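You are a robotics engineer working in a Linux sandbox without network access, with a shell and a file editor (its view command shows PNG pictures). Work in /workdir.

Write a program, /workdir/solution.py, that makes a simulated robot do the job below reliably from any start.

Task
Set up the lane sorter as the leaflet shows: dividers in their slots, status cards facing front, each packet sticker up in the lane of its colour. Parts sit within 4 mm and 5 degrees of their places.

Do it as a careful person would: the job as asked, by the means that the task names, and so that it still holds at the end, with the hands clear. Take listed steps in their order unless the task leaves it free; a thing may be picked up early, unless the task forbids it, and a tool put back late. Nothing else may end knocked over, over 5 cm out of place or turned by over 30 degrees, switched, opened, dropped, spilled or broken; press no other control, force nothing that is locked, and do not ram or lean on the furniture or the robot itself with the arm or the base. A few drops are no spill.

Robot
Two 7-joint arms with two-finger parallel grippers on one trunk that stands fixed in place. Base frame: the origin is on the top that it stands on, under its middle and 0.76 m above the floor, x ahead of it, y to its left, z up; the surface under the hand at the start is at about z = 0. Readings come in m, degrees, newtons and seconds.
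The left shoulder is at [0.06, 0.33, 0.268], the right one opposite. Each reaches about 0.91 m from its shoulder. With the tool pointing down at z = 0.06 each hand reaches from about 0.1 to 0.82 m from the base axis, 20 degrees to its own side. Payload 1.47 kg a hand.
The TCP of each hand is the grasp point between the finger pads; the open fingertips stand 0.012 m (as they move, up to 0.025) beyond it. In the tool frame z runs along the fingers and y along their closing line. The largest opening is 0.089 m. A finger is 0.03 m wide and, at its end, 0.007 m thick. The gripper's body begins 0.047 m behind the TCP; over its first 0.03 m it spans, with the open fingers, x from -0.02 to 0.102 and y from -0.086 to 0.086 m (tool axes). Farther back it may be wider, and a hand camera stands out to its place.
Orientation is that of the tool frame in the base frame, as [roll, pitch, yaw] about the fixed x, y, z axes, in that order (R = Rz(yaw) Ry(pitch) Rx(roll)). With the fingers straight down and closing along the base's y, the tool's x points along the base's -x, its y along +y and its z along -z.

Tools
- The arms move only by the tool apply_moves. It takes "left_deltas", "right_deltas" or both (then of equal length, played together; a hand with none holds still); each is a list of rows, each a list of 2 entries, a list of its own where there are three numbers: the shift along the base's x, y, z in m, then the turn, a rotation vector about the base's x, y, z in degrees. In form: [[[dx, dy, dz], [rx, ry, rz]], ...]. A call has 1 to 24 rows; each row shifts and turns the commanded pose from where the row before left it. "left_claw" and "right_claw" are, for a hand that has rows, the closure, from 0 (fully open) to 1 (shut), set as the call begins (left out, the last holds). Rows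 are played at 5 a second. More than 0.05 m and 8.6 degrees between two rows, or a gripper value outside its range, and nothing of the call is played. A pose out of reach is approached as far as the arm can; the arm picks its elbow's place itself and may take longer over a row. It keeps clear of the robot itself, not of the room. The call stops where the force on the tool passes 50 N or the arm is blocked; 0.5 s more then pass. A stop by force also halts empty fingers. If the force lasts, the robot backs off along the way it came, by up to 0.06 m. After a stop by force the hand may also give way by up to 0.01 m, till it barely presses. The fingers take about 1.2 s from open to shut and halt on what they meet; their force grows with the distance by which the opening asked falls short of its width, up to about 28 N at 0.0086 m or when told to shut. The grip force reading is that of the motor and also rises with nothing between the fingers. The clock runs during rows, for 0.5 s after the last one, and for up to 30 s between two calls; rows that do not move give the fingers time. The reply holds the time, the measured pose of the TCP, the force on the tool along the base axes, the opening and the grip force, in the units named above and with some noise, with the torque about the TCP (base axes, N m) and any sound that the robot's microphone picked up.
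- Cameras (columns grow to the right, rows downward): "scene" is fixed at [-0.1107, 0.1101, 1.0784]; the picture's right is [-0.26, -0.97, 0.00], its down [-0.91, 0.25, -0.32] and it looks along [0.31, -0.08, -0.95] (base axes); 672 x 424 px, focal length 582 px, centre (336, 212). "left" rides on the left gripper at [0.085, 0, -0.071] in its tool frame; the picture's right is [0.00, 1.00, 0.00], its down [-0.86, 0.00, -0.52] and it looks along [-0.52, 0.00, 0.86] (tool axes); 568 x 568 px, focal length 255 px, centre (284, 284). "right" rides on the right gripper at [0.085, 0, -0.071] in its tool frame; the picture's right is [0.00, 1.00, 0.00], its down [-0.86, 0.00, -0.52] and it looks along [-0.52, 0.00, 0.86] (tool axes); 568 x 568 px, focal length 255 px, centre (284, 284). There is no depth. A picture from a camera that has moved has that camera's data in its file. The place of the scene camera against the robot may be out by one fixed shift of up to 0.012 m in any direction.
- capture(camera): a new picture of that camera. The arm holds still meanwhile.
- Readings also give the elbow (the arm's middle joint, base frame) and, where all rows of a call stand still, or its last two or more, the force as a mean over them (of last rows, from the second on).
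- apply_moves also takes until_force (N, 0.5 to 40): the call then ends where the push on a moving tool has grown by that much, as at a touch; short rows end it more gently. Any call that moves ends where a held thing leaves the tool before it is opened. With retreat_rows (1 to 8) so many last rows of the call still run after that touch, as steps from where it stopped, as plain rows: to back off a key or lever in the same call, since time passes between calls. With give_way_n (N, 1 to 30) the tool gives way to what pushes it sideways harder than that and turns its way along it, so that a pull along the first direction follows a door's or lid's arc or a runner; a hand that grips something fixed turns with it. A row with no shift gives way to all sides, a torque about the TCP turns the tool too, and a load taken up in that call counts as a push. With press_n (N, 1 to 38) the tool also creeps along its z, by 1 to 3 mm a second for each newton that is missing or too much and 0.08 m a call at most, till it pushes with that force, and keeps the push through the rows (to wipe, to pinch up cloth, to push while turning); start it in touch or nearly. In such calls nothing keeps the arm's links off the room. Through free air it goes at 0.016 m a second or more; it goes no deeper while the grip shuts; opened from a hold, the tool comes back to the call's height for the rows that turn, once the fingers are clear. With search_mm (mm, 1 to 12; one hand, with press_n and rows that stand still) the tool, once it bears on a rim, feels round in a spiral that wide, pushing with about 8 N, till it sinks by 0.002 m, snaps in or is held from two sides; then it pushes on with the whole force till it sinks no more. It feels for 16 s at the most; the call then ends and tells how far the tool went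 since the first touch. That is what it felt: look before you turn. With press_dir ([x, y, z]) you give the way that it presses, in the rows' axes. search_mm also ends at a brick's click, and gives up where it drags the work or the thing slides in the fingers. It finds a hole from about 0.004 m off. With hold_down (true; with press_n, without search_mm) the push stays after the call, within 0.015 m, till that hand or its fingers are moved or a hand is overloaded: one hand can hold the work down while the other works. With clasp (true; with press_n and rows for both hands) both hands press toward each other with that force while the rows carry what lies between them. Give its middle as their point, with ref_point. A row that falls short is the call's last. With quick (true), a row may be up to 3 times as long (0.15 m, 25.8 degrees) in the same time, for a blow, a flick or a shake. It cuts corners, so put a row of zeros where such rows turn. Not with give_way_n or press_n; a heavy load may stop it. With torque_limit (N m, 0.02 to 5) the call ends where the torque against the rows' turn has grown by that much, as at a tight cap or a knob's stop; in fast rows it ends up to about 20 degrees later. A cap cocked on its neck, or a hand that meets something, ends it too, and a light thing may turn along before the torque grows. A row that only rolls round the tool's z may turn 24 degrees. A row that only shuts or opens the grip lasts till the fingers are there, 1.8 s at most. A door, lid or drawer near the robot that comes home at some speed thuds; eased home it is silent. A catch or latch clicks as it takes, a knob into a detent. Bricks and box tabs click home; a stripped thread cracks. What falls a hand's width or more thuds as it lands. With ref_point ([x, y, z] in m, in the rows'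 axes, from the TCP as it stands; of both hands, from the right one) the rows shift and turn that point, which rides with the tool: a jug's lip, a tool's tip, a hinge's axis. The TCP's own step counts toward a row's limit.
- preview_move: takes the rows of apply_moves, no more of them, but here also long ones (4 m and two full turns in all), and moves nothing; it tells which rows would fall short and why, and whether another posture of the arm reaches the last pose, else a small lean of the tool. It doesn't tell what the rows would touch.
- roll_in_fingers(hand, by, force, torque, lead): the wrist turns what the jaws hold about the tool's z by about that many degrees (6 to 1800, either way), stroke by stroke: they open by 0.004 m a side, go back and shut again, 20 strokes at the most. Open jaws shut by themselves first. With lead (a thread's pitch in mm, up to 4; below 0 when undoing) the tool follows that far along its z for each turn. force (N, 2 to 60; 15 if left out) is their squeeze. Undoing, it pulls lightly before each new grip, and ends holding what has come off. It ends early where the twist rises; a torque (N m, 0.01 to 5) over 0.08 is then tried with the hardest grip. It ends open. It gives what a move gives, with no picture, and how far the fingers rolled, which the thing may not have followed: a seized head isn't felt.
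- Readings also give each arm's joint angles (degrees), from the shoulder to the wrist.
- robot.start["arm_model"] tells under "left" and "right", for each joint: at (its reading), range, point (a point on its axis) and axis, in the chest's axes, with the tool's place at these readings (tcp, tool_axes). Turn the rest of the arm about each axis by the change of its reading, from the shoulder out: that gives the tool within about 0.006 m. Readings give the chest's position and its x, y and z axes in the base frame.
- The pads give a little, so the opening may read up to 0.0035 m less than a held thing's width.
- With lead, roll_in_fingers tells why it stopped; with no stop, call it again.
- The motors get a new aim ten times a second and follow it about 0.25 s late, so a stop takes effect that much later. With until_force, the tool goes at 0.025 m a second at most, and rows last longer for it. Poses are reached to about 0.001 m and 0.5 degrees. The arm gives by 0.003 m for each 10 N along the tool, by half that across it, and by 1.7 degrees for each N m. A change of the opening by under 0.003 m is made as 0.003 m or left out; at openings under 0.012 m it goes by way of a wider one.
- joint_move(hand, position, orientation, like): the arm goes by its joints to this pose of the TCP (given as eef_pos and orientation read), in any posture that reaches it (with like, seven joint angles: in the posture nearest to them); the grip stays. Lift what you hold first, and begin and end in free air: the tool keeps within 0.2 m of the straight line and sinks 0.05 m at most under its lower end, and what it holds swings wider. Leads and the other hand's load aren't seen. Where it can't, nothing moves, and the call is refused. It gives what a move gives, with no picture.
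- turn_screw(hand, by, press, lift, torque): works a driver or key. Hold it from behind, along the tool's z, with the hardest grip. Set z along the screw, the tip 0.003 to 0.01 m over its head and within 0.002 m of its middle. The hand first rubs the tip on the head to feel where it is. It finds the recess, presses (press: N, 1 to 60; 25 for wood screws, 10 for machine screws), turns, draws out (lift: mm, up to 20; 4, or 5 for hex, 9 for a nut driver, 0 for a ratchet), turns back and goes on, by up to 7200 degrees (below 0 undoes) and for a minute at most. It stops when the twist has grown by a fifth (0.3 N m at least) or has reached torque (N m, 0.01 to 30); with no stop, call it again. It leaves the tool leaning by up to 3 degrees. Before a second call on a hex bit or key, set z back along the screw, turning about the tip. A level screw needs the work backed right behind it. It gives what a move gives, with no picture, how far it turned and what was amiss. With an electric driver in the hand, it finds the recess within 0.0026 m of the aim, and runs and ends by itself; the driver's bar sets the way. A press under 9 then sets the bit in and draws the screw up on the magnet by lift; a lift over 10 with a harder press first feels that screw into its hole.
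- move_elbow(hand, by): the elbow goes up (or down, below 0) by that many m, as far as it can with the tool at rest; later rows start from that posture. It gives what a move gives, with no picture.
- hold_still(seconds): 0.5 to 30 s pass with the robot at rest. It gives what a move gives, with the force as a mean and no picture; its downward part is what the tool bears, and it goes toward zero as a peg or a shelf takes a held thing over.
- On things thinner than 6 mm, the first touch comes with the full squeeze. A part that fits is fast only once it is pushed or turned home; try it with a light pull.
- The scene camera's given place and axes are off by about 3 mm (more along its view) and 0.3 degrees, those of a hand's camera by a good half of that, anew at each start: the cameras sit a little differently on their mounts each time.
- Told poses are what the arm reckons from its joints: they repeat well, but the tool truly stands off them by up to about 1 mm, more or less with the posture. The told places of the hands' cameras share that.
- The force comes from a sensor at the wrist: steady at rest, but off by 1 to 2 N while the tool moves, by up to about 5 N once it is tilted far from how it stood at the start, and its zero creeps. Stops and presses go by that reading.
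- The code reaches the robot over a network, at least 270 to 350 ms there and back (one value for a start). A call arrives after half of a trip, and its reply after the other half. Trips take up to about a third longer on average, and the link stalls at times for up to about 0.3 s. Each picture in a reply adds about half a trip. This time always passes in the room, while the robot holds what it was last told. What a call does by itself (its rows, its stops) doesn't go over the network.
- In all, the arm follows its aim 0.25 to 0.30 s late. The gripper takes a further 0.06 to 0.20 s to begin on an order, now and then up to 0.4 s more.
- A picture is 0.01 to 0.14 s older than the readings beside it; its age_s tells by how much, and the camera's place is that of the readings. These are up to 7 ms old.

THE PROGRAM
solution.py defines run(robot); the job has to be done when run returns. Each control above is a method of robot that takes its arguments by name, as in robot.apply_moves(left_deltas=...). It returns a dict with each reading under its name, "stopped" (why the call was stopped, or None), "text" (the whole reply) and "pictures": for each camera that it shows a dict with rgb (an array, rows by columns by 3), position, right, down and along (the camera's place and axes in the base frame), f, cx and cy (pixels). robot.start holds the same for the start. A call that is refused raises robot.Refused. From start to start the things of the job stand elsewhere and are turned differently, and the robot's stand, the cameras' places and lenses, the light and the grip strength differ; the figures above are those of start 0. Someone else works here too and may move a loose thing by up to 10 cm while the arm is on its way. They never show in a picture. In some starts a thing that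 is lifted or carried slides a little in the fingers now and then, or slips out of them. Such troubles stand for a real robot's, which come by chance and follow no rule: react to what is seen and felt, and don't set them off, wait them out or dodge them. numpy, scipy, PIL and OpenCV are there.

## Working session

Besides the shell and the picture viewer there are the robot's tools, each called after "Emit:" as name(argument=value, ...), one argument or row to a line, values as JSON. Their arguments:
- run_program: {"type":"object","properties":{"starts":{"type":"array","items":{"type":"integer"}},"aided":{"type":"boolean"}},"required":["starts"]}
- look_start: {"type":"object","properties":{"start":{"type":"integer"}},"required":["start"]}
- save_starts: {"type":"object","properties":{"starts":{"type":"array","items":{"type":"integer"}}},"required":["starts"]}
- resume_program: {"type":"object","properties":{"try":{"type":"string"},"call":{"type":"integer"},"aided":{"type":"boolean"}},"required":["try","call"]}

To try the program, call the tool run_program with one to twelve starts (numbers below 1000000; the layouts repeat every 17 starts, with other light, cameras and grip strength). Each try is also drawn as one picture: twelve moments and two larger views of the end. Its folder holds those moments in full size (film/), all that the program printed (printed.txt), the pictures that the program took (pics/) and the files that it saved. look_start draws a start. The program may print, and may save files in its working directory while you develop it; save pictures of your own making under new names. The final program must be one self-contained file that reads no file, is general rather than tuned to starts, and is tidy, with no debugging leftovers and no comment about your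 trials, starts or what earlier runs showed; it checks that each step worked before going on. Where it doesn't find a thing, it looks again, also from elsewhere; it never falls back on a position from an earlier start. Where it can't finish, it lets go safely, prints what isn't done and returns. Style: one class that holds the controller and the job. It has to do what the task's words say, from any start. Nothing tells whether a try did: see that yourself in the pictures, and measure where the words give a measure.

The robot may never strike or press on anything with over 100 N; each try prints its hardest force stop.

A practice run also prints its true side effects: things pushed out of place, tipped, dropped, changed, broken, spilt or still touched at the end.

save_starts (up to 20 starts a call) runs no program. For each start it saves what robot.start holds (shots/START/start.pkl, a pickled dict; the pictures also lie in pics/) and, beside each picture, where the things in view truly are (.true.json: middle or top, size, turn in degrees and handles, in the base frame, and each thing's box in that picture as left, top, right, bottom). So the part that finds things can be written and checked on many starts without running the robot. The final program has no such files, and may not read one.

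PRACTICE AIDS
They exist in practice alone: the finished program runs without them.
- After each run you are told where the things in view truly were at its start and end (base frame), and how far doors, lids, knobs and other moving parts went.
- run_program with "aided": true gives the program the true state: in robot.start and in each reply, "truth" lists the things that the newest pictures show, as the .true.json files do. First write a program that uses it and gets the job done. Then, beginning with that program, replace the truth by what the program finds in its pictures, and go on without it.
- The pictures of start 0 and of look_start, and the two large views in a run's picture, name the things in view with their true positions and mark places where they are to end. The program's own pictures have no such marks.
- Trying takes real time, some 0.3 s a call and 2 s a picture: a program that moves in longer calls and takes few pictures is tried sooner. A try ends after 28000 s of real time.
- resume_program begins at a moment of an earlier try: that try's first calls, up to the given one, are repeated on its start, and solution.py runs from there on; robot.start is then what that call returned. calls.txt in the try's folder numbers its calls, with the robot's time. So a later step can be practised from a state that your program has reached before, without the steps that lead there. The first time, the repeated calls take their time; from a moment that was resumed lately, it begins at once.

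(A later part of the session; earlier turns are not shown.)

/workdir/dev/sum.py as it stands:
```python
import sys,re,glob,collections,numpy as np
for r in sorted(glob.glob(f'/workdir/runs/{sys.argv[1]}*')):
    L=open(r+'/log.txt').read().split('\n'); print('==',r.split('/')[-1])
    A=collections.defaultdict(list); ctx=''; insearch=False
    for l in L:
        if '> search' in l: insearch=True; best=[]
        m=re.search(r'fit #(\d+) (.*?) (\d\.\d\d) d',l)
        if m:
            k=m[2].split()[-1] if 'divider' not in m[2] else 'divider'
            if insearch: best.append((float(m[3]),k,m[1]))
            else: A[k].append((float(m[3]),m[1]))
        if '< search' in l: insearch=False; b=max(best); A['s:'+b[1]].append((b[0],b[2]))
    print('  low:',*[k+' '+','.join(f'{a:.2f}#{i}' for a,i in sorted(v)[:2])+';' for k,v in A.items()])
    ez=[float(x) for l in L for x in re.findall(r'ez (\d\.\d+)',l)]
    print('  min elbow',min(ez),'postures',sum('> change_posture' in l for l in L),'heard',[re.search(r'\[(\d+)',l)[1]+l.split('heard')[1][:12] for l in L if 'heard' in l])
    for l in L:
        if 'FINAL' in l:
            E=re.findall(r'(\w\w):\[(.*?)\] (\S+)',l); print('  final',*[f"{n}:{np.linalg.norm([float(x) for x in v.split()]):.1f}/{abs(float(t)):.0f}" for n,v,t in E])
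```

```bash
cd /workdir && python dev/sum.py 054 | grep -v "low:" ; grep -v "^\[[0-9]* [0-9]*s\] *fit .* sorter base" runs/054_start155/log.txt | sed -n 55,175p | cut -c1-210
```

```text
== 054_start112
  min elbow 0.3 postures 0 heard []
  final d1:0.4/0 d2:0.8/0 d3:1.5/0 yc:1.3/0 bc:0.8/1 gc:0.8/0 rc:0.4/0 rp:1.3/0 yp:1.9/0 gp:0.7/0 bp:2.0/0
== 054_start129
  min elbow 0.3 postures 0 heard []
  final d1:0.9/0 d2:0.4/0 d3:0.2/0 yc:0.4/0 bc:0.5/0 gc:1.0/0 rc:0.9/0 rp:1.4/0 yp:0.7/0 gp:0.9/0 bp:0.9/0
== 054_start146
  min elbow 0.3 postures 0 heard []
  final d1:0.8/0 d2:0.8/0 d3:2.7/0 yc:2.6/1 bc:0.9/0 gc:1.6/0 rc:0.4/0 rp:0.7/1 yp:1.5/0 gp:0.5/0 bp:0.3/1
== 054_start155
  min elbow 0.34 postures 3 heard []
  final d1:481.3/3 d2:412.1/8 d3:317.9/8 yc:185.0/8 bc:244.8/8 gc:379.2/8 rc:437.2/8 rp:214.7/4 yp:550.9/4 gp:334.4/4 bp:343.1/4
== 054_start156
  min elbow 0.43 postures 0 heard []
  final d1:0.8/0 d2:1.4/0 d3:0.6/0 yc:0.8/0 bc:0.6/0 gc:0.2/0 rc:1.2/0 rp:0.7/0 yp:0.9/0 gp:0.4/0 bp:0.2/0
== 054_start162
  min elbow 0.38 postures 0 heard []
  final d1:0.2/0 d2:0.5/1 d3:1.2/0 yc:1.9/0 bc:0.8/0 gc:1.1/0 rc:1.7/1 rp:1.4/1 yp:3.3/0 gp:0.6/0 bp:1.8/0
== 054_start163
  min elbow 0.3 postures 0 heard []
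  final d1:0.6/1 d2:0.4/1 d3:1.4/0 yc:1.9/0 bc:1.0/0 gc:1.8/0 rc:2.5/1 rp:0.7/1 yp:2.1/1 gp:1.5/1 bp:1.1/1
== 054_start166
  min elbow 0.24 postures 1 heard []
  final d1:1.1/0 d2:1.0/0 d3:2.0/0 yc:1.3/0 bc:0.5/0 gc:0.7/0 rc:0.9/0 rp:1.4/0 yp:0.9/0 gp:1.4/0 bp:0.6/0
== 054_start167
  min elbow 0.24 postures 1 heard []
  final d1:0.4/0 d2:1.0/0 d3:1.0/0 yc:1.1/0 bc:1.1/0 gc:1.3/0 rc:2.0/0 rp:0.9/1 yp:1.7/1 gp:1.6/0 bp:1.2/0
== 054_start168
  min elbow 0.32 postures 3 heard ['103: thud']
  final d1:0.5/0 d2:1.0/0 d3:0.1/0 yc:1.4/0 bc:1.2/0 gc:1.1/0 rc:0.1/0 rp:1.0/0 yp:0.7/0 gp:0.8/0 bp:0.6/1
== 054_start27
  min elbow 0.3 postures 0 heard ['568: thud']
  final d1:0.9/0 d2:0.4/0 d3:0.2/0 yc:1.4/0 bc:0.5/0 gc:1.0/1 rc:1.5/0 rp:1.9/0 yp:0.7/0 gp:1.4/0 bp:1.7/0
== 054_start44
  min elbow 0.31 postures 0 heard []
  final d1:1.4/0 d2:1.0/0 d3:1.4/0 yc:1.4/0 bc:1.3/0 gc:0.9/0 rc:0.5/0 rp:0.7/0 yp:0.7/0 gp:1.6/0 bp:0.9/0
[59 91s]      go l [272. 217.  75. 179.  -0.   0.] off [ 0.3  0.1 -0.5] gap 23.2 F [0.1 0.  0.1] q [ 12 -32  20 173  17  39  16] ez 0.54 [-5 33]  
[61 92s]      fit #12 divider 1 0.87 d [-0.   0.3 -0.  -0.1  0.   0.1] err [-0.2 -0.4 -0.5] 0.2
[62 94s]      go l [272. 218.  75. 180.   0.  -0.] off [ 0.   0.  -0.1] gap 2.7 F [ 0.2 -0.3  0.2] q [ 12 -32  20 173  17  39  16] ez 0.54 [-5 33]  
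[63 96s]      go l [272. 218. 110. 180.   0.   0.] off [-0.2 -0.2  0. ] gap 2.7 F [ 0.2  0.1 -0.5] q [ 12 -40  19 170  16  49  16] ez 0.52 [-9 34]  
[63 96s]   > place left divider 1
[65 98s]      go l [272. 217. 220. 180.   0.  -0.] off [-0.3  0.  -0.1] gap 2.7 F [ 0.1  0.  -0.5] q [ 11 -50  14 157  11  73  16] ez 0.49 [-13  35]  
[66 100s]      go l [ 290. -244.  220.  187.    0.    0.] off [ -5.1 143.9  -0.3] gap 0.0 F [ 0.7  0.3 -0.1] q [ 11   6  53 114  -5  62  71] ez 0.56 [11 27] stopped in row 9 (left hand): the held thing left the
[66 100s]     ! place it slipped out of the fingers
[66 100s]   > put_back left
[66 100s]   > put_back right
[66 100s]   > seek left rack
[68 106s]      go l [272. 212. 340.  20.   0.   0.] off [ 0.2 -0.7 -1.3] gap 0.0 F [0.1 0.  0.1] q [  37  -47   -5  136   -3   90 -126] ez 0.51 [-7 44]  
[70 107s]     > search rack 
[70 107s]        fit #13 rack 0.83 d [ 3.3 -3.5  0.   1.2  0.   0. ] err [-0.9 -0.9  3.9] 0.2
[70 107s]        fit #13 rack 0.36 d [ 5.3 -3.7  0.  -0.6  0.   0. ] err [16.  14.1  3.9] -89.6
[70 107s]        fit #13 rack 0.56 d [ 2.8 -5.7  0.  -4.8  0.   0. ] err [ 0.9 67.6  3.9] -179.8
[70 107s]        fit #13 rack 0.33 d [-1.2  9.8  0.   1.1  0.   0. ] err [-0.9 85.7  3.9] 0.1
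[70 107s]        fit #13 rack 0.40 d [-1.1 -5.3  0.   6.6  0.   0. ] err [14.1 15.7  3.9] 89.6
[70 107s]       < search True
[72 113s]    go l [271. 172. 220. 180.   0.   0.] off [-0.9  1.9  0.8] gap 0.0 F [0.2 0.1 0. ] q [ -6 -53  34 152  27  77  10] ez 0.48 [-14  28]  
[74 115s]    fit #14 rack 0.70 d [ 1.  -0.1  0.   0.1  0.   0. ] err [ 0.1 -1.   3.9] 0.4
[74 115s]   > take_stock 
[74 115s]      fit #14 red card 1.00 d [-1.   0.8  0.   0.1  0.   0. ] err [-0.7 -0.   0. ] 0.4
[74 115s]      fit #14 green card 0.89 d [-1.4  0.9  0.  -0.4  0.   0. ] err [-1.  -0.7  0. ] -0.1
[74 115s]      fit #14 blue card 0.65 d [-1.2 -5.7  0.  -0.   0.   0. ] err [-0.8 -7.1 -0. ] 0.4
[74 115s]      fit #14 yellow card 0.93 d [-0.8  0.7  0.   0.   0.   0. ] err [-0.4 -0.5  0. ] 0.4
[74 115s]      fit #14 divider 3 0.92 d [-0.1  0.   0.  -0.2  0.   0. ] err [ 0.1 -1.  -0.5] 0.2
[74 115s]      fit #14 divider 2 0.90 d [-0.1  0.2  0.  -0.1  0.   0. ] err [-0.4 -0.8 -0.5] 0.3
[74 115s]      fit #14 divider 1 0.04 d [ 4.9 -2.6  0.   4.1  0.   0. ] err [  1.1 -48.8  -0.5] 4.5
[76 117s]    go l [272. 232. 220. 150.   0.   0.] off [-0.5 -0.3 -0.4] gap 0.0 F [-0.2  0.1 -0.2] q [  0 -54  20 158  16  75 -22] ez 0.48 [-14  31]  
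[78 119s]    fit #15 rack 0.48 d [ 0.2  0.1  0.  -0.   0.   0. ] err [ 0.3 -0.9  3.9] 0.3
[78 119s]   > take_stock 
[78 119s]      fit #15 red card 1.00 d [-0.9  0.8  0.   0.5  0.   0. ] err [-0.4  0.1  0. ] 0.8
[78 119s]      fit #15 green card 0.97 d [-1.4  1.   0.   0.5  0.   0. ] err [-0.9 -0.4 -0. ] 0.8
[78 119s]      fit #15 blue card 0.67 d [-1.2  1.4  0.   0.6  0.   0. ] err [-0.7  0.1  0. ] 0.9
[78 119s]      fit #15 yellow card 0.96 d [-0.9  0.8  0.   0.5  0.   0. ] err [-0.4 -0.3  0. ] 0.9
[78 119s]      fit #15 divider 3 0.91 d [-0.2  0.   0.  -0.1  0.   0. ] err [ 0.3 -0.9 -0.5] 0.2
[78 119s]      fit #15 divider 2 0.91 d [-0.1  0.2  0.   0.   0.   0. ] err [-0.2 -0.7 -0.5] 0.3
[78 119s]      fit #15 divider 1 0.11 d [-2.7  0.1  0.   0.2  0.   0. ] err [ -2.9 -45.8  -0.5] 0.5
[80 122s]    go l [272. 132. 220.  90.   0.   0.] off [ 0.8 -0.1  0.2] gap 0.0 F [0.2 0.  0. ] q [ 19 -38  21 149  13  68 -60] ez 0.53 [-8 35]  
[82 123s]    fit #16 rack 0.89 d [-0.1 -0.5  0.   0.1  0.   0. ] err [ 0.2 -1.4  3.9] 0.4
[82 123s]   > take_stock 
[82 123s]      fit #16 red card 0.86 d [ 0.   1.9  0.  -0.1  0.   0. ] err [0.5 0.7 0. ] 0.2
[82 123s]      fit #16 green card 1.00 d [-0.8  1.9  0.   0.3  0.   0. ] err [-0.3 -0.2  0. ] 0.7
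[82 123s]      fit #16 blue card 0.96 d [-0.4  1.3  0.  -0.7  0.   0. ] err [ 0.1 -0.4  0. ] -0.3
[82 123s]      fit #16 blue card 0.42 d [-3.5  7.1  0.   0.1  0.   0. ] err [-53.1   5.5   0. ] 0.5
[82 123s]      fit #16 blue card 0.28 d [ 6.5 -5.   0.   0.5  0.   0. ] err [-93.1  -5.9   0. ] 0.8
[82 123s]      fit #16 blue card 0.17 d [-3.6  8.8  0.   1.2  0.   0. ] err [-153.    10.2   -0. ] 1.6
[82 123s]      fit #16 yellow card 1.00 d [-1.1  3.   0.  -0.1  0.   0. ] err [-0.6  1.4 -0. ] 0.3
[82 123s]      fit #16 divider 3 0.16 d [-0.  -0.1  0.   0.1  0.   0. ] err [ 0.2 -1.5 -0.5] 0.4
[82 123s]      fit #16 divider 3 0.78 d [-0.5 -0.2  0.  -0.1  0.   0. ] err [-0.7 -1.6 -0.5] 0.3
[82 123s]      fit #16 divider 2 0.06 d [-2.2  2.6  0.  -0.   0.   0. ] err [ -2.5 -43.8  -0.5] 0.3
[82 123s]   > check left divider 1
[84 128s]      go l [ 282. -184.  220.  187.    0.    0.] off [ 0.8  0.2 -0.2] gap 0.0 F [ 0.4  0.2 -0.1] q [ 25  26  51  95 -22  70  88] ez 0.52 [18 22]  
[86 129s]     > is_seated divider 1 
[86 129s]        fit #17 divider 1 0.11 d [ -0.1   0.  -13.4   0.    0.6   0. ] err [   0.3 -142.7   17.6] -152.8
[86 129s]       < is_seated False
[86 129s]     < check False
[86 129s]   > find_fallen left divider 1
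[88 132s]      go l [ 284. -100.  250.  210.    0.    0.] off [-0.1  0.4 -0.3] gap 88.8 F [ 0.  -0.2  0.1] q [ 11   3  52 111  -2  67  94] ez 0.56 [ 9 28]  
[92 137s]      go l [ 284. -100.  250.  120.    0.    0.] off [-0.3  0.3 -0.1] gap 88.8 F [ 0.  -0.1  0.1] q [ 10   3  54 111  -3  67   5] ez 0.56 [ 9 28]  
[96 143s]      go l [ 284. -100.  250.   30.    0.    0.] off [-0.2  0.2 -0.3] gap 88.8 F [ 0.2 -0.1 -0.1] q [  0   4  64 111  -4  67 -85] ez 0.56 [10 28]  
[98 144s]     > search yellow packet 
[98 144s]        fit #20 yellow packet 0.23 d [-2.2 -2.2  0.  -2.9  0.   0. ] err [ 214.4 -615.4    0. ] 178.1
[98 144s]        fit #20 yellow packet 0.16 d [-4.5 -5.1  0.  10.6  0.   0. ] err [-608.2 -251.7    0.1] -94.4
[98 144s]        fit #20 yellow packet 0.10 d [-2.9  2.1  0.   0.9  0.   0. ] err [-277.9 -605.9    0. ] -138.1
[98 144s]        fit #20 yellow packet 0.25 d [ -4.1   0.4   0.  -14.6   0.    0. ] err [ 390.9 -393.5    0.1] 130.4
[98 144s]        fit #20 yellow packet 0.20 d [ 5.5 -4.9  0.  -2.2  0.   0. ] err [-629.6  124.5    0.1] -63.2
[98 144s]       < search False
[98 144s]     > search blue packet 
[98 144s]        fit #20 blue packet 0.00 d [-0.  0.  0. -0.  0.  0.] err [-159.  -179.4   -0.4] -179.0
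[98 144s]        fit #20 blue packet 0.00 d [-0.  0.  0.  0.  0.  0.] err [ 282.4 -120.2   -0.4] 73.0
[98 144s]        fit #20 blue packet 0.28 d [-21.   17.5   0.   -9.8   0.    0. ] err [ 174.7 -205.7   -0.4] 103.2
[98 144s]        fit #20 blue packet 0.07 d [19.9  7.9  0.   0.7  0.   0. ] err [-218.4   69.1   -0.5] -116.3
[98 144s]        fit #20 blue packet 0.57 d [-10.7   4.    0.   -3.8   0.    0. ] err [ 188.9 -170.    -0.5] 93.2
[98 144s]       < search False
[98 144s]     > search green packet 
[98 144s]        fit #20 green packet 0.23 d [ 0.8 -4.4  0.   6.3  0.   0. ] err [ 118.9 -315.7   -0.4] 131.3
[98 144s]        fit #20 green packet 0.00 d [ -8.5  -5.3   0.  -12.2   0.    0. ] err [-294.    53.2   -0.5] -113.2
[98 144s]        fit #20 green packet 0.00 d [-0.  0.  0. -0.  0.  0.] err [313.2 -58.3  -0.4] 65.0
[98 144s]        fit #20 green packet 0.26 d [ 0.  20.2  0.  -1.3  0.   0. ] err [ -22.8 -608.8   -0.4] -174.3
[98 144s]        fit #20 green packet 0.20 d [ 3.5 18.4  0.  -7.8  0.   0. ] err [ -32.  -598.8   -0.5] 175.2
[98 144s]       < search False
[98 144s]     > search red packet 
[98 144s]        fit #20 red packet 0.24 d [ 2.9 -3.5  0.  -3.5  0.   0. ] err [-495.3 -216.     0.1] -100.5
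[98 144s]        fit #20 red packet 0.15 d [ 4.   2.3  0.  20.6  0.   0. ] err [-355.8 -437.1    0.1] -124.4
[98 144s]        fit #20 red packet 0.35 d [  5.8 -17.    0.    4.    0.    0. ] err [-187.8 -200.6    0.1] -137.0
[98 144s]        fit #20 red packet 0.14 d [ 2.2 -0.4  0.  -0.4  0.   0. ] err [-437.4 -340.1    0. ] -111.4
[98 144s]        fit #20 red packet 0.24 d [ 0.6  0.3  0.  -3.3  0.   0. ] err [-251.2  472.6    0.1] -18.3
[98 144s]       < search False
[98 144s]      fallen #18 0.74 [ 0.9 47.1 14.4] [140.2   0.  -90. ] err [-1.3  1.6 -0.4]
[98 144s]   > take_up left divider 1
[100 144s]      way 13 ('left', 'open', 79, array([244., -84.,  24.]), array([-33.,   0.,  -0.]))
[102 156s]      go l [260. -84. 220. -33.   0.  -0.] off [ 0.1 -0.1 -0.1] gap 88.8 F [0.2 0.  0. ] q [   0   -3   63  120    3   62 -150] ez 0.56 [ 6 28]  
[103 157s]      go l [244. -84. 220. -33.   0.  -0.] off [0.5 0.1 0.2] gap 88.8 F [ 0.1  0.3 -0.1] q [   1   -6   63  121    5   62 -150] ez 0.56 [ 5 28]  
[104 158s]      go l [244. -84. 174. -33.   0.  -0.] off [-0.1 -0.2  0.7] gap 78.8 F [-0.1 -0.1  0. ] q [   2    1   65  126   -1   54 -145] ez 0.56 [ 8 28]  
[106 166s]      go l [244. -84.  24. -33.   0.  -0.] off [-0.5 -2.3  8.2] gap 73.6 F [-0.7  0.8  5.6] q [  17   26   48  130  -34   36 -122] ez 0.52 [20 24] stopped in row 7 (left hand): the force on the tool c
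[107 167s]      go l [243. -86.  36. -32.  -0.  -0.] off [ 0.   2.8 -2.6] gap 78.4 F [ 0.3 -0.1  0. ] q [  16   26   49  131  -34   36 -122] ez 0.52 [20 24]  
[108 169s]      go l [243. -84.  33. -32.  -0.  -0.] off [ 0.3 -0.5  1. ] gap 64.8 F [0.  0.8 3.5] q [  16   26   49  131  -34   36 -122] ez 0.52 [20 24]  
[109 171s]      go l [244. -84.  94. -32.  -0.  -0.] off [-0.1 -0.2 -0.6] gap 64.8 F [ 0.5 -0.2 -0.4] q [   7   17   60  130  -21   43 -131] ez 0.54 [16 27]  
[109 171s]     > hand_over left divider 1
[111 173s]        go l [244. -84. 220. -32.  -0.  -0.] off [-0.1  0.2  0.4] gap 64.8 F [ 0.3  0.1 -0.4] q [  -3   -7   67  121    8   62 -152] ez 0.56 [ 4 28]  
[112 174s]        go l [260. -84. 220. -32.  -0.  -0.] off [ 0.5 -0.9  0.3] gap 64.8 F [ 0.1 -0.1 -0.3] q [  -5   -4   68  120    4   61 -151] ez 0.56 [ 6 28]  
[113 176s]        go l [340.   0. 270.   0.   0. -45.] off [-0.6  1.3 -1.5] gap 64.8 F [-0.8  1.6 -0.1] q [  54  -26  -15  148   49   37 -176] ez 0.55 [ 1 40]  
[115 180s]        go r [ 390. -143.  386. -180.    0.  -45.] off [-0.1  0.7  0.6] gap 27.6 F [-0.3 -0.2  0.2] q [ 14 -29  -7 130  42  77  -1] ez 0.55 [ -3 -36]  
[117 188s]        go r [ 389.  -37.  279. -180.    0.  -45.] off [ 0.2 -0.  -1.4] gap 27.6 F [0.1 0.1 0.4] q [ 21 -20   4 140  56  53  -7] ez 0.56 [  0 -34]  
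[118 190s]        go r [ 390.  -38.  278. -180.    0.  -45.] off [ 0.4 -0.7 -0.9] gap 3.2 F [ 0.3 -0.8  0.6] q [ 21 -20   4 140  55  53  -7] ez 0.56 [  0 -34] stopped in row 1 (left hand): the held thing left t
[118 190s]       ! hand_over it slipped out of the fingers
[118 190s]     ! take_up it slipped out of the fingers
[118 190s]   > put_back left
[118 190s]   > put_back right
[120 194s]    go r [ 300. -599.  400. -170.    0.    0.] off [-0.3 -0.3  0.2] gap 2.7 F [-0.2  0.2 -0.1] q [ -4 -26 -32 109 -14  94 -44] ez 0.55 [ -3 -35]  
[120 194s]   > seek left rack
[122 197s]      go l [272. 212. 340.  20.   0.   0.] off [0.  0.4 0.2] gap 52.4 F [-0.1 -0.1 -0.7] q [  25  -47    2  136    2   90 -133] ez 0.51 [-10  40]  
[124 198s]     > search rack 
[124 198s]        fit #21 rack 0.90 d [ 3.3 -5.9  0.   1.2  0.   0. ] err [-1.1 -0.9  3.9] 0.2
[124 198s]        fit #21 rack 0.34 d [ 5.  -3.8  0.  -0.7  0.   0. ] err [16.  13.9  3.9] -89.7
[124 198s]        fit #21 rack 0.55 d [ 2.9 -6.   0.  -4.9  0.   0. ] err [ 1.  67.8  3.9] -179.9
[124 198s]        fit #21 rack 0.37 d [-0.8 -5.1  0.   6.6  0.   0. ] err [14.  15.9  3.9] 89.6
[124 198s]        fit #21 rack 0.23 d [-0.4 10.6  0.  -3.   0.   0. ] err [-1.  86.   3.9] 0.0
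[124 198s]       < search True
```

View /workdir/runs/054_start155/film.png

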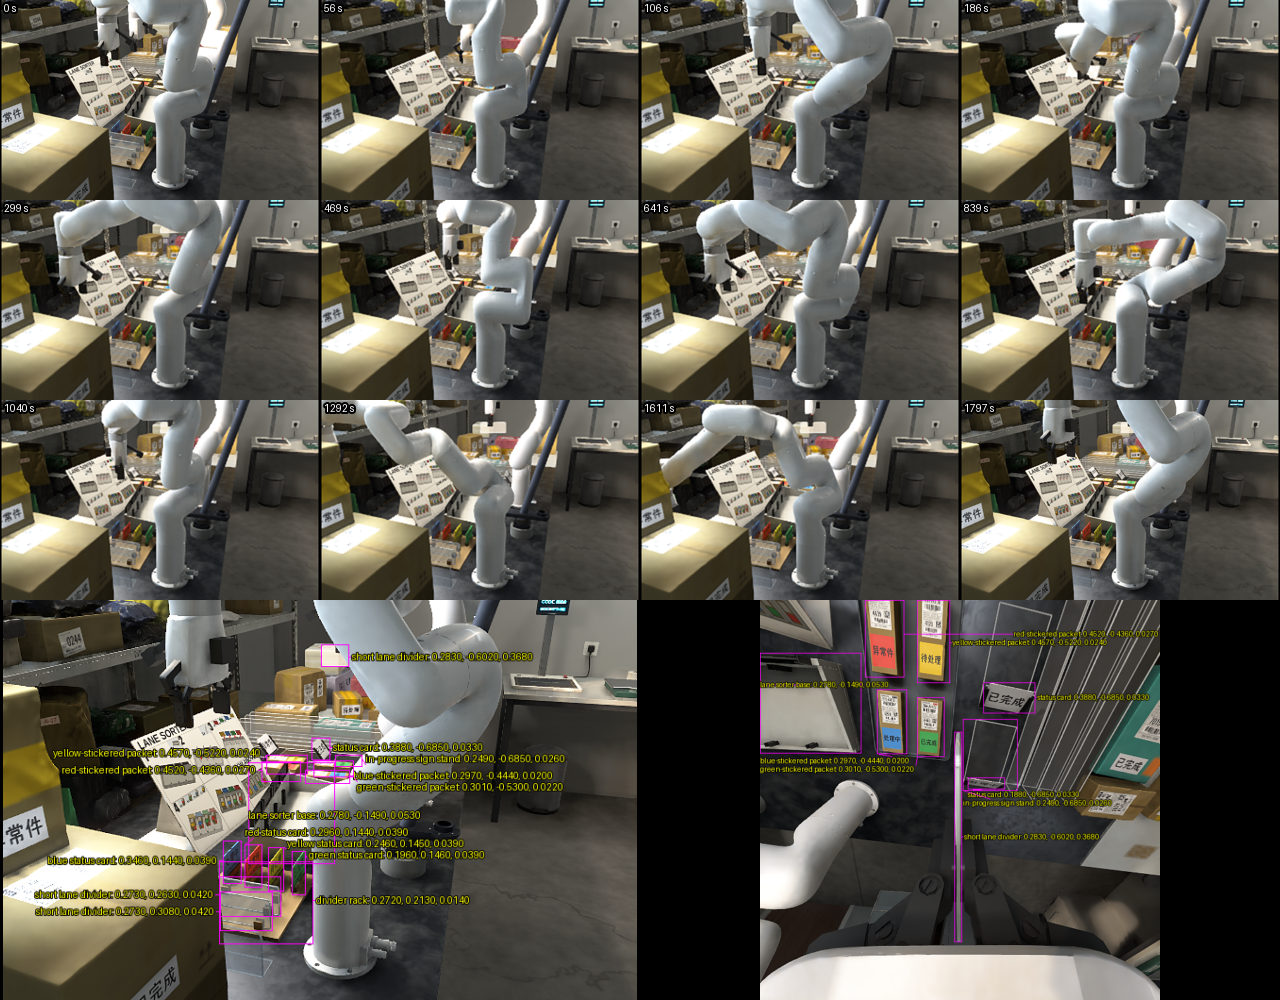

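```bash
cd /workdir && grep -E "fallen #|way |!" runs/054_start155/log.txt | cut -c1-170 | head -70; for s in 162 146; do grep FINAL runs/054_start$s/log.txt; done
```

```text
[66 100s]     ! place it slipped out of the fingers
[98 144s]      fallen #18 0.74 [ 0.9 47.1 14.4] [140.2   0.  -90. ] err [-1.3  1.6 -0.4]
[100 144s]      way 13 ('left', 'open', 79, array([244., -84.,  24.]), array([-33.,   0.,  -0.]))
[118 190s]       ! hand_over it slipped out of the fingers
[118 190s]     ! take_up it slipped out of the fingers
[153 240s]      fallen #26 0.35 [324.2 306.3  84. ] [ 75.6  50.1 -30.7] err [ -52.  -254.2 -146.9]
[165 266s]      fallen #29 0.37 [378.2 393.5  35.6] [68.8 16.5 64.6] err [  59.8 -128.6  297.3]
[177 291s]      fallen #32 0.41 [437.5 387.    9.5] [ -6.4   0.  -90. ] err [386.3  32.5 -25.8]
[189 316s]      fallen #35 0.40 [434.1 349.2   8.2] [170.8   0.   90. ] err [-387.   -33.8    0.2]
[201 343s]      fallen #38 0.41 [431.3 352.    9.7] [172.2   0.   84.5] err [-385.7  -31.7   -7.7]
[203 343s]      way 30 ('left', 'open', 79, array([709., 257.,  19.]), array([180.,   0.,  -5.]))
[212 373s]     ! take_up the grip missed
[249 430s]      fallen #46 0.32 [314.9 300.2  89.1] [ 74.7  47.2 -34.2] err [ -58.1 -240.9 -155.8]
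[261 455s]      fallen #49 0.32 [337.6 367.4  72.6] [57.9 29.7 40.3] err [  87.8 -149.5  238.9]
[273 481s]      fallen #52 0.25 [132.9 -91.6 101.3] [105.4 -30.4   8.6] err [ 121.1 -326.6 -334.8]
[285 506s]      fallen #55 0.29 [336.9 335.9  71.8] [66.9 18.5 33.4] err [  34.1 -222.4  198.1]
[297 531s]      fallen #58 0.34 [155.1  11.2  92.1] [107.4 -34.5   7.4] err [-311.    51.3  270.6]
[297 531s]     ! find_fallen it is not to be found
[330 584s]      fallen #66 0.30 [316.3 297.8  93. ] [ 71.   46.4 -33. ] err [ -49.1 -255.8 -139.6]
[342 609s]      fallen #69 0.34 [343.3 369.4  66.6] [57.  28.3 38.9] err [ 100.9 -158.8  233.4]
[354 634s]      fallen #72 0.38 [437.9 388.4   9.4] [171.6   0.  -90. ] err [-385.6   32.6    9.8]
[366 658s]      fallen #75 0.39 [437.5 387.5  10. ] [ -4.6   0.  -86.2] err [383.1  29.4 -39.5]
[368 658s]      way 30 ('left', 'open', 79, array([708., 298.,  19.]), array([-176.,    0.,   -4.]))
[377 687s]     ! take_up the grip missed
[411 738s]      fallen #83 0.38 [326.3 314.9  81.6] [ 75.2  50.9 -30.2] err [ -43.2 -258.7 -139.6]
[423 763s]      fallen #86 0.37 [431.9 361.6   9.5] [174.1   0.   82.8] err [-385.8  -31.2  -12.1]
[435 787s]      fallen #89 0.40 [435.1 357.8   8.5] [172.   0.  90.] err [-386.6  -33.5    1.1]
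[437 787s]      way 30 ('left', 'open', 79, array([710., 267.,  18.]), array([-180.,    0.,   -0.]))
[448 823s]     ! take_up the grip missed
[482 875s]      fallen #97 0.27 [279.6 205.6  44. ] [ 21.4  -7.8 -27.2] err [ 141.2 -236.1 -141.1]
[494 899s]      fallen #100 0.34 [ 53.4 453.9  41.5] [171.8   0.    0. ] err [-0.5  0.5 -0.5]
[506 924s]      fallen #103 0.31 [127.4 497.4  63.4] [164.7  27.7 -14.4] err [-63.5 -56.8 -24.1]
[518 950s]      fallen #106 0.28 [346.8 328.3  52.8] [75.2  0.  28.4] err [  -1.8 -267.2  157. ]
[530 974s]      fallen #109 0.34 [155.3  11.5  91.6] [107.3 -34.7   6.3] err [-310.3   45.4  272.3]
[530 974s]     ! find_fallen it is not to be found
[563 1031s]      fallen #117 0.29 [314.7 300.6  89.6] [ 72.9  47.1 -40.9] err [ -52.4 -226.3 -177.8]
[575 1057s]      fallen #120 0.34 [354.1 377.1  57.8] [57.8 28.2 46.7] err [ 112.5 -133.   255.3]
[587 1083s]      fallen #123 0.39 [440.  389.3   9.9] [ -7.8   0.  -90. ] err [386.3  32.1 -13.1]
[599 1109s]      fallen #126 0.39 [439.5 389.1  10.2] [ -5.   0. -90.] err [384.6  31.8 -33.4]
[601 1109s]      way 30 ('left', 'open', 79, array([709., 301.,  20.]), array([-176.,    0.,   -0.]))
[610 1138s]     ! take_up the grip missed
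[644 1189s]      fallen #134 0.25 [291.4 211.   36.2] [ 10.3   0.  -12. ] err [ 204.3 -232.3  -55.3]
[656 1215s]      fallen #137 0.35 [356.4 380.1  55.7] [58.  27.7 47.1] err [ 116.6 -132.7  255.8]
[668 1242s]      fallen #140 0.40 [434.8 357.3  11.3] [ -7.2   0.  -90. ] err [385.9  30.7  -4.7]
[680 1269s]      fallen #143 0.41 [435.1 360.6   8.4] [ -7.3   0.  -90. ] err [387.4  33.6  -0.6]
[682 1269s]      way 30 ('left', 'open', 79, array([711., 268.,  18.]), array([-179.,    0.,   -0.]))
[694 1307s]     ! take_up the grip missed
[728 1359s]      fallen #151 0.29 [316.8 298.4  90.5] [ 74.   45.2 -41. ] err [ -57.2 -226.2 -181.5]
[740 1386s]      fallen #154 0.34 [344.7 371.7  68.3] [57.8 28.  37.2] err [  99.5 -166.5  230.4]
[752 1413s]      fallen #157 0.39 [439.5 391.4   9.3] [-8.2  0.  90. ] err [387.1 -32.7   8.2]
[764 1440s]      fallen #160 0.39 [436.7 356.   10. ] [ -6.6   0.  -90. ] err [387.9  32.  -10.8]
[776 1466s]      fallen #163 0.41 [435.4 360.1   7.1] [ -6.5   0.  -90. ] err [388.6  34.9  -6.4]
[778 1466s]      way 30 ('left', 'open', 79, array([712., 266.,  16.]), array([-179.,    0.,   -0.]))
[780 1466s]        way 60 ('left', 'open', 0, array([662., 265.,  33.]), array([180.,   0.,   0.]))
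[788 1500s]     ! take_up it needed more room
[821 1550s]      fallen #171 0.40 [410.4 424.5  14.2] [ 84.1   0.  -90. ] err [   7.1   27.8 -358.5]
[833 1577s]      fallen #174 0.39 [409.5 422.1  31.1] [83.   0.  51.3] err [   8.6 -229.6  268.6]
[859 1595s]      way 72 None
[861 1595s]        way 60 ('left', 'open', 0, array([626., 324.,  57.]), array([180.,   0.,   0.]))
[869 1620s]     ! take_up it needed more room
[902 1671s]      fallen #182 0.32 [433.4 406.   69. ] [45.  39.6 40.8] err [ 163.7 -117.7  327. ]
[914 1697s]      fallen #185 0.35 [438.2 400.7  64.3] [43.  36.3 45.5] err [180.1 -96.1 326.3]
[926 1724s]      fallen #188 0.37 [462.7 423.3  34.6] [64.5  9.5 46.6] err [ 144.5 -249.5  288.3]
[938 1750s]      fallen #191 0.38 [412.9 398.7  75.6] [140.2 -42.1  14.6] err [-206.5 -118.6  270.1]
[951 1782s]      fallen #194 0.38 [509.5 365.6   5.9] [161.8   0.   90. ] err [-450.2  -36.1  100.5]
[951 1782s]     ! find_fallen it is not to be found
[951 1782s]   ! install the divider 1 will not go to its seat
[471 651s] FINAL d1:[-0.2 -0.1 0. ] 0.0 d2:[0.4 0.3 0. ] -1.0 d3:[1. 0.7 0. ] 0.0 yc:[ 1.1 -1.6 0. ] 0.0 bc:[ 0.3 -0.7 0. ] 0.0 gc:[-0.3 -1.1 0. ] 0.0 rc:[-0.9 -1.5 0. ] -1.0 rp:[1.2 0.4 0.6] -1.0 yp:[3.2 0.3 0.6] 0.0 gp:[0.4 0.5 0.1] 0.0 bp:[1.8 0.4 0.1] 0.0
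[570 805s] FINAL d1:[ 0.7 -0.3 -0. ] 0.0 d2:[-0.3 -0.7 -0. ] 0.0 d3:[-2.7 0.3 -0. ] 0.0 yc:[-2.6 0.4 -0. ] 1.0 bc:[-0.3 0.9 -0. ] 0.0 gc:[-0.7 1.4 -0. ] 0.0 rc:[ 0.2 0.4 -0. ] 0.0 rp:[0.1 0.3 0.6] 1.0 yp:[-1.4 0.4 0.5] 0.0 gp:[ 0.5 -0.1 0. ] 0.0 bp:[0.3 0.1 0.1] 1.0
```

```bash
cd /workdir && awk '/> install yellow packet/,/> install green packet/' runs/054_start162/log.txt | grep -v "search" | cut -c1-200 | tail -32; awk '/> inspect/,/FINAL/' runs/054_start162/log.txt | grep -E "yellow packet|sorter base" | cut -c1-200
```

```text
[342 476s]        fit #58 blue packet 0.04 d [-2.3 -3.2  0.   4.8  0.   0. ] err [ 164.  -201.    -0.5] -15.2
[342 476s]        fit #58 blue packet 0.08 d [  3.  -12.8   0.   21.9   0.    0. ] err [176.3  82.3  -0.5] 1.9
[342 476s]        fit #58 blue packet 0.11 d [ -6.   -5.7   0.  -14.3   0.    0. ] err [  64.  -261.9   -0.4] 91.7
[342 476s]        fit #58 green packet 0.09 d [ 3.8 -2.7  0.   0.1  0.   0. ] err [-356.9   29.8   -0.5] -171.9
[342 476s]        fit #58 green packet 0.18 d [ -1.1   7.8   0.  -22.9   0.    0. ] err [-198.5  246.9   -0.4] -86.9
[342 476s]        fit #58 green packet 0.10 d [-4.3 13.3  0.  -3.3  0.   0. ] err [-294.7 -211.1   -0.5] 148.7
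[342 476s]        fit #58 green packet 0.09 d [  3.8 -19.5   0.   17.6   0.    0. ] err [-232.2  171.6   -0.5] -96.4
[342 476s]        fit #58 green packet 0.06 d [ 1.5 -2.   0.   3.4  0.   0. ] err [-212.3   -0.5   -0.4] 179.4
[344 480s]      go r [ 463. -358.  220.   -0.    0.    0.] off [-0.1 -0.1 -0.2] gap 75.7 F [0.4 0.7 0.1] q [  37  -15  -38  131  -10   62 -175] ez 0.56 [  5 -37]  
[345 482s]      go r [ 463. -358.   89.   -0.    0.    0.] off [-0.   0.2  0.1] gap 75.7 F [0.7 0.7 0.1] q [  93   -8  -97  141  -12   38 -175] ez 0.56 [ 11 -37]  
[347 484s]      fit #59 yellow packet 0.99 d [ 0.6  0.2 -0.4  0.   0.   0. ] err [ 0.2 -1.   0.4] -0.4
[348 487s]      go r [ 463. -358.   49.   -0.    0.    0.] off [0.5 0.4 0. ] gap 75.7 F [0.1 0.7 0.1] q [ 106  -21 -113  141  -34   36 -159] ez 0.53 [ 14 -43]  
[350 488s]      fit #60 yellow packet 0.97 d [ 0.2 -0.1 -0.3 -0.   0.   0. ] err [ 0.4 -1.2  0.1] -0.4
[351 491s]      go r [ 464. -358.   49.   -0.   -0.   -0.] off [0.1 0.1 0.1] gap 51.3 F [0.3 1.  0.6] q [ 106  -21 -112  141  -34   36 -159] ez 0.53 [ 14 -43]  
[352 493s]      go r [ 464. -358.   84.   -0.   -0.    0.] off [ 0.  -0.9  0.2] gap 51.3 F [ 0.3  0.7 -1.2] q [  92  -21  -96  140  -31   42 -161] ez 0.54 [ 11 -43]  
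[352 493s]   > place right yellow packet
[354 495s]      go r [ 464. -359.  220.   -0.    0.    0.] off [ 0.   0.4 -0.1] gap 51.3 F [ 0.2  0.9 -1.1] q [  69  -31  -64  129  -29   68 -160] ez 0.53 [  5 -46]  
[355 499s]      go r [ 350. -106.  220. -147.    0.    0.] off [ 0.4 -0.1  0. ] gap 51.3 F [ 0.5  0.7 -1. ] q [ 49 -20 -10 138  -4  62   8] ez 0.56 [  3 -37]  
[357 501s]      fit #61 sorter base 0.92 d [-1.   0.2  0.   0.   0.   0. ] err [-0.9  0.2 -0.5] 0.3
[359 503s]      go r [ 351. -105.  220. -147.    0.    0.] off [-0.3  0.4 -0.5] gap 51.3 F [ 0.5  0.6 -0.9] q [ 49 -19 -10 138  -4  62   8] ez 0.56 [  3 -37]  
[360 505s]      go r [ 351. -105.  104. -147.    0.    0.] off [-0.4 -0.5  0.1] gap 51.3 F [ 0.3  0.6 -1.3] q [ 50  -8 -13 148  -3  40   6] ez 0.56 [  7 -33]  
[361 508s]      go r [ 351. -105.   53. -147.    0.    0.] off [0.5 0.  4.6] gap 51.3 F [ 0.6  1.2 -0.3] q [ 50   0 -13 150   0  30   5] ez 0.56 [ 10 -29] stopped in row 11 (right hand): the force on 
[362 509s]      go r [ 351. -105.   58. -147.    0.    0.] off [0. 0. 0.] gap 56.8 F [0.3 1.1 0.2] q [ 50   0 -13 150   0  30   5] ez 0.56 [ 10 -29]  
[362 509s]   > check right yellow packet
[364 512s]      go r [ 351. -105.  220. -147.    0.    0.] off [-1.1 -0.7  0.3] gap 56.8 F [ 0.3  1.1 -0.5] q [ 48 -20 -10 138  -3  62   8] ez 0.56 [  3 -37]  
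[365 513s]      go r [ 350. -106.  220. -147.    0.   -0.] off [0.2 0.4 0. ] gap 88.7 F [ 0.3  0.9 -0.1] q [ 48 -20 -10 138  -3  62   8] ez 0.56 [  3 -37]  
[367 515s]      fit #62 sorter base 0.95 d [ 0.3 -0.2  0.  -0.   0.   0. ] err [-0.6 -0.  -0.5] 0.3
[367 515s]     > is_seated yellow packet 
[367 515s]        fit #62 yellow packet 1.00 d [-0.7  0.   0.9 -0.1  0.  -0. ] err [0.8 0.6 0. ] -0.1
[367 515s]       < is_seated True
[367 515s]     < check True
[367 515s] > install green packet
[455 632s]    fit #77 sorter base 0.94 d [-0.3 -0.   0.   0.   0.   0. ] err [-0.8  0.1 -0.5] 0.3
[455 632s]   > is_seated yellow packet 
[455 632s]      fit #77 yellow packet 0.91 d [ 0.1  0.   0.2  0.   0.  -0. ] err [0.7 0.7 0.2] -0.0
[459 636s]    fit #78 sorter base 0.97 d [ 0.2 -0.   0.  -0.   0.   0. ] err [-0.5  0.1 -0.5] 0.3
[463 640s]    fit #79 sorter base 0.97 d [ 0.3  0.3  0.  -0.   0.   0. ] err [-0.2  0.4 -0.5] 0.3
[467 644s]    fit #80 sorter base 0.96 d [ 0.2 -0.   0.  -0.   0.   0. ] err [-0.   0.4 -0.5] 0.3
```

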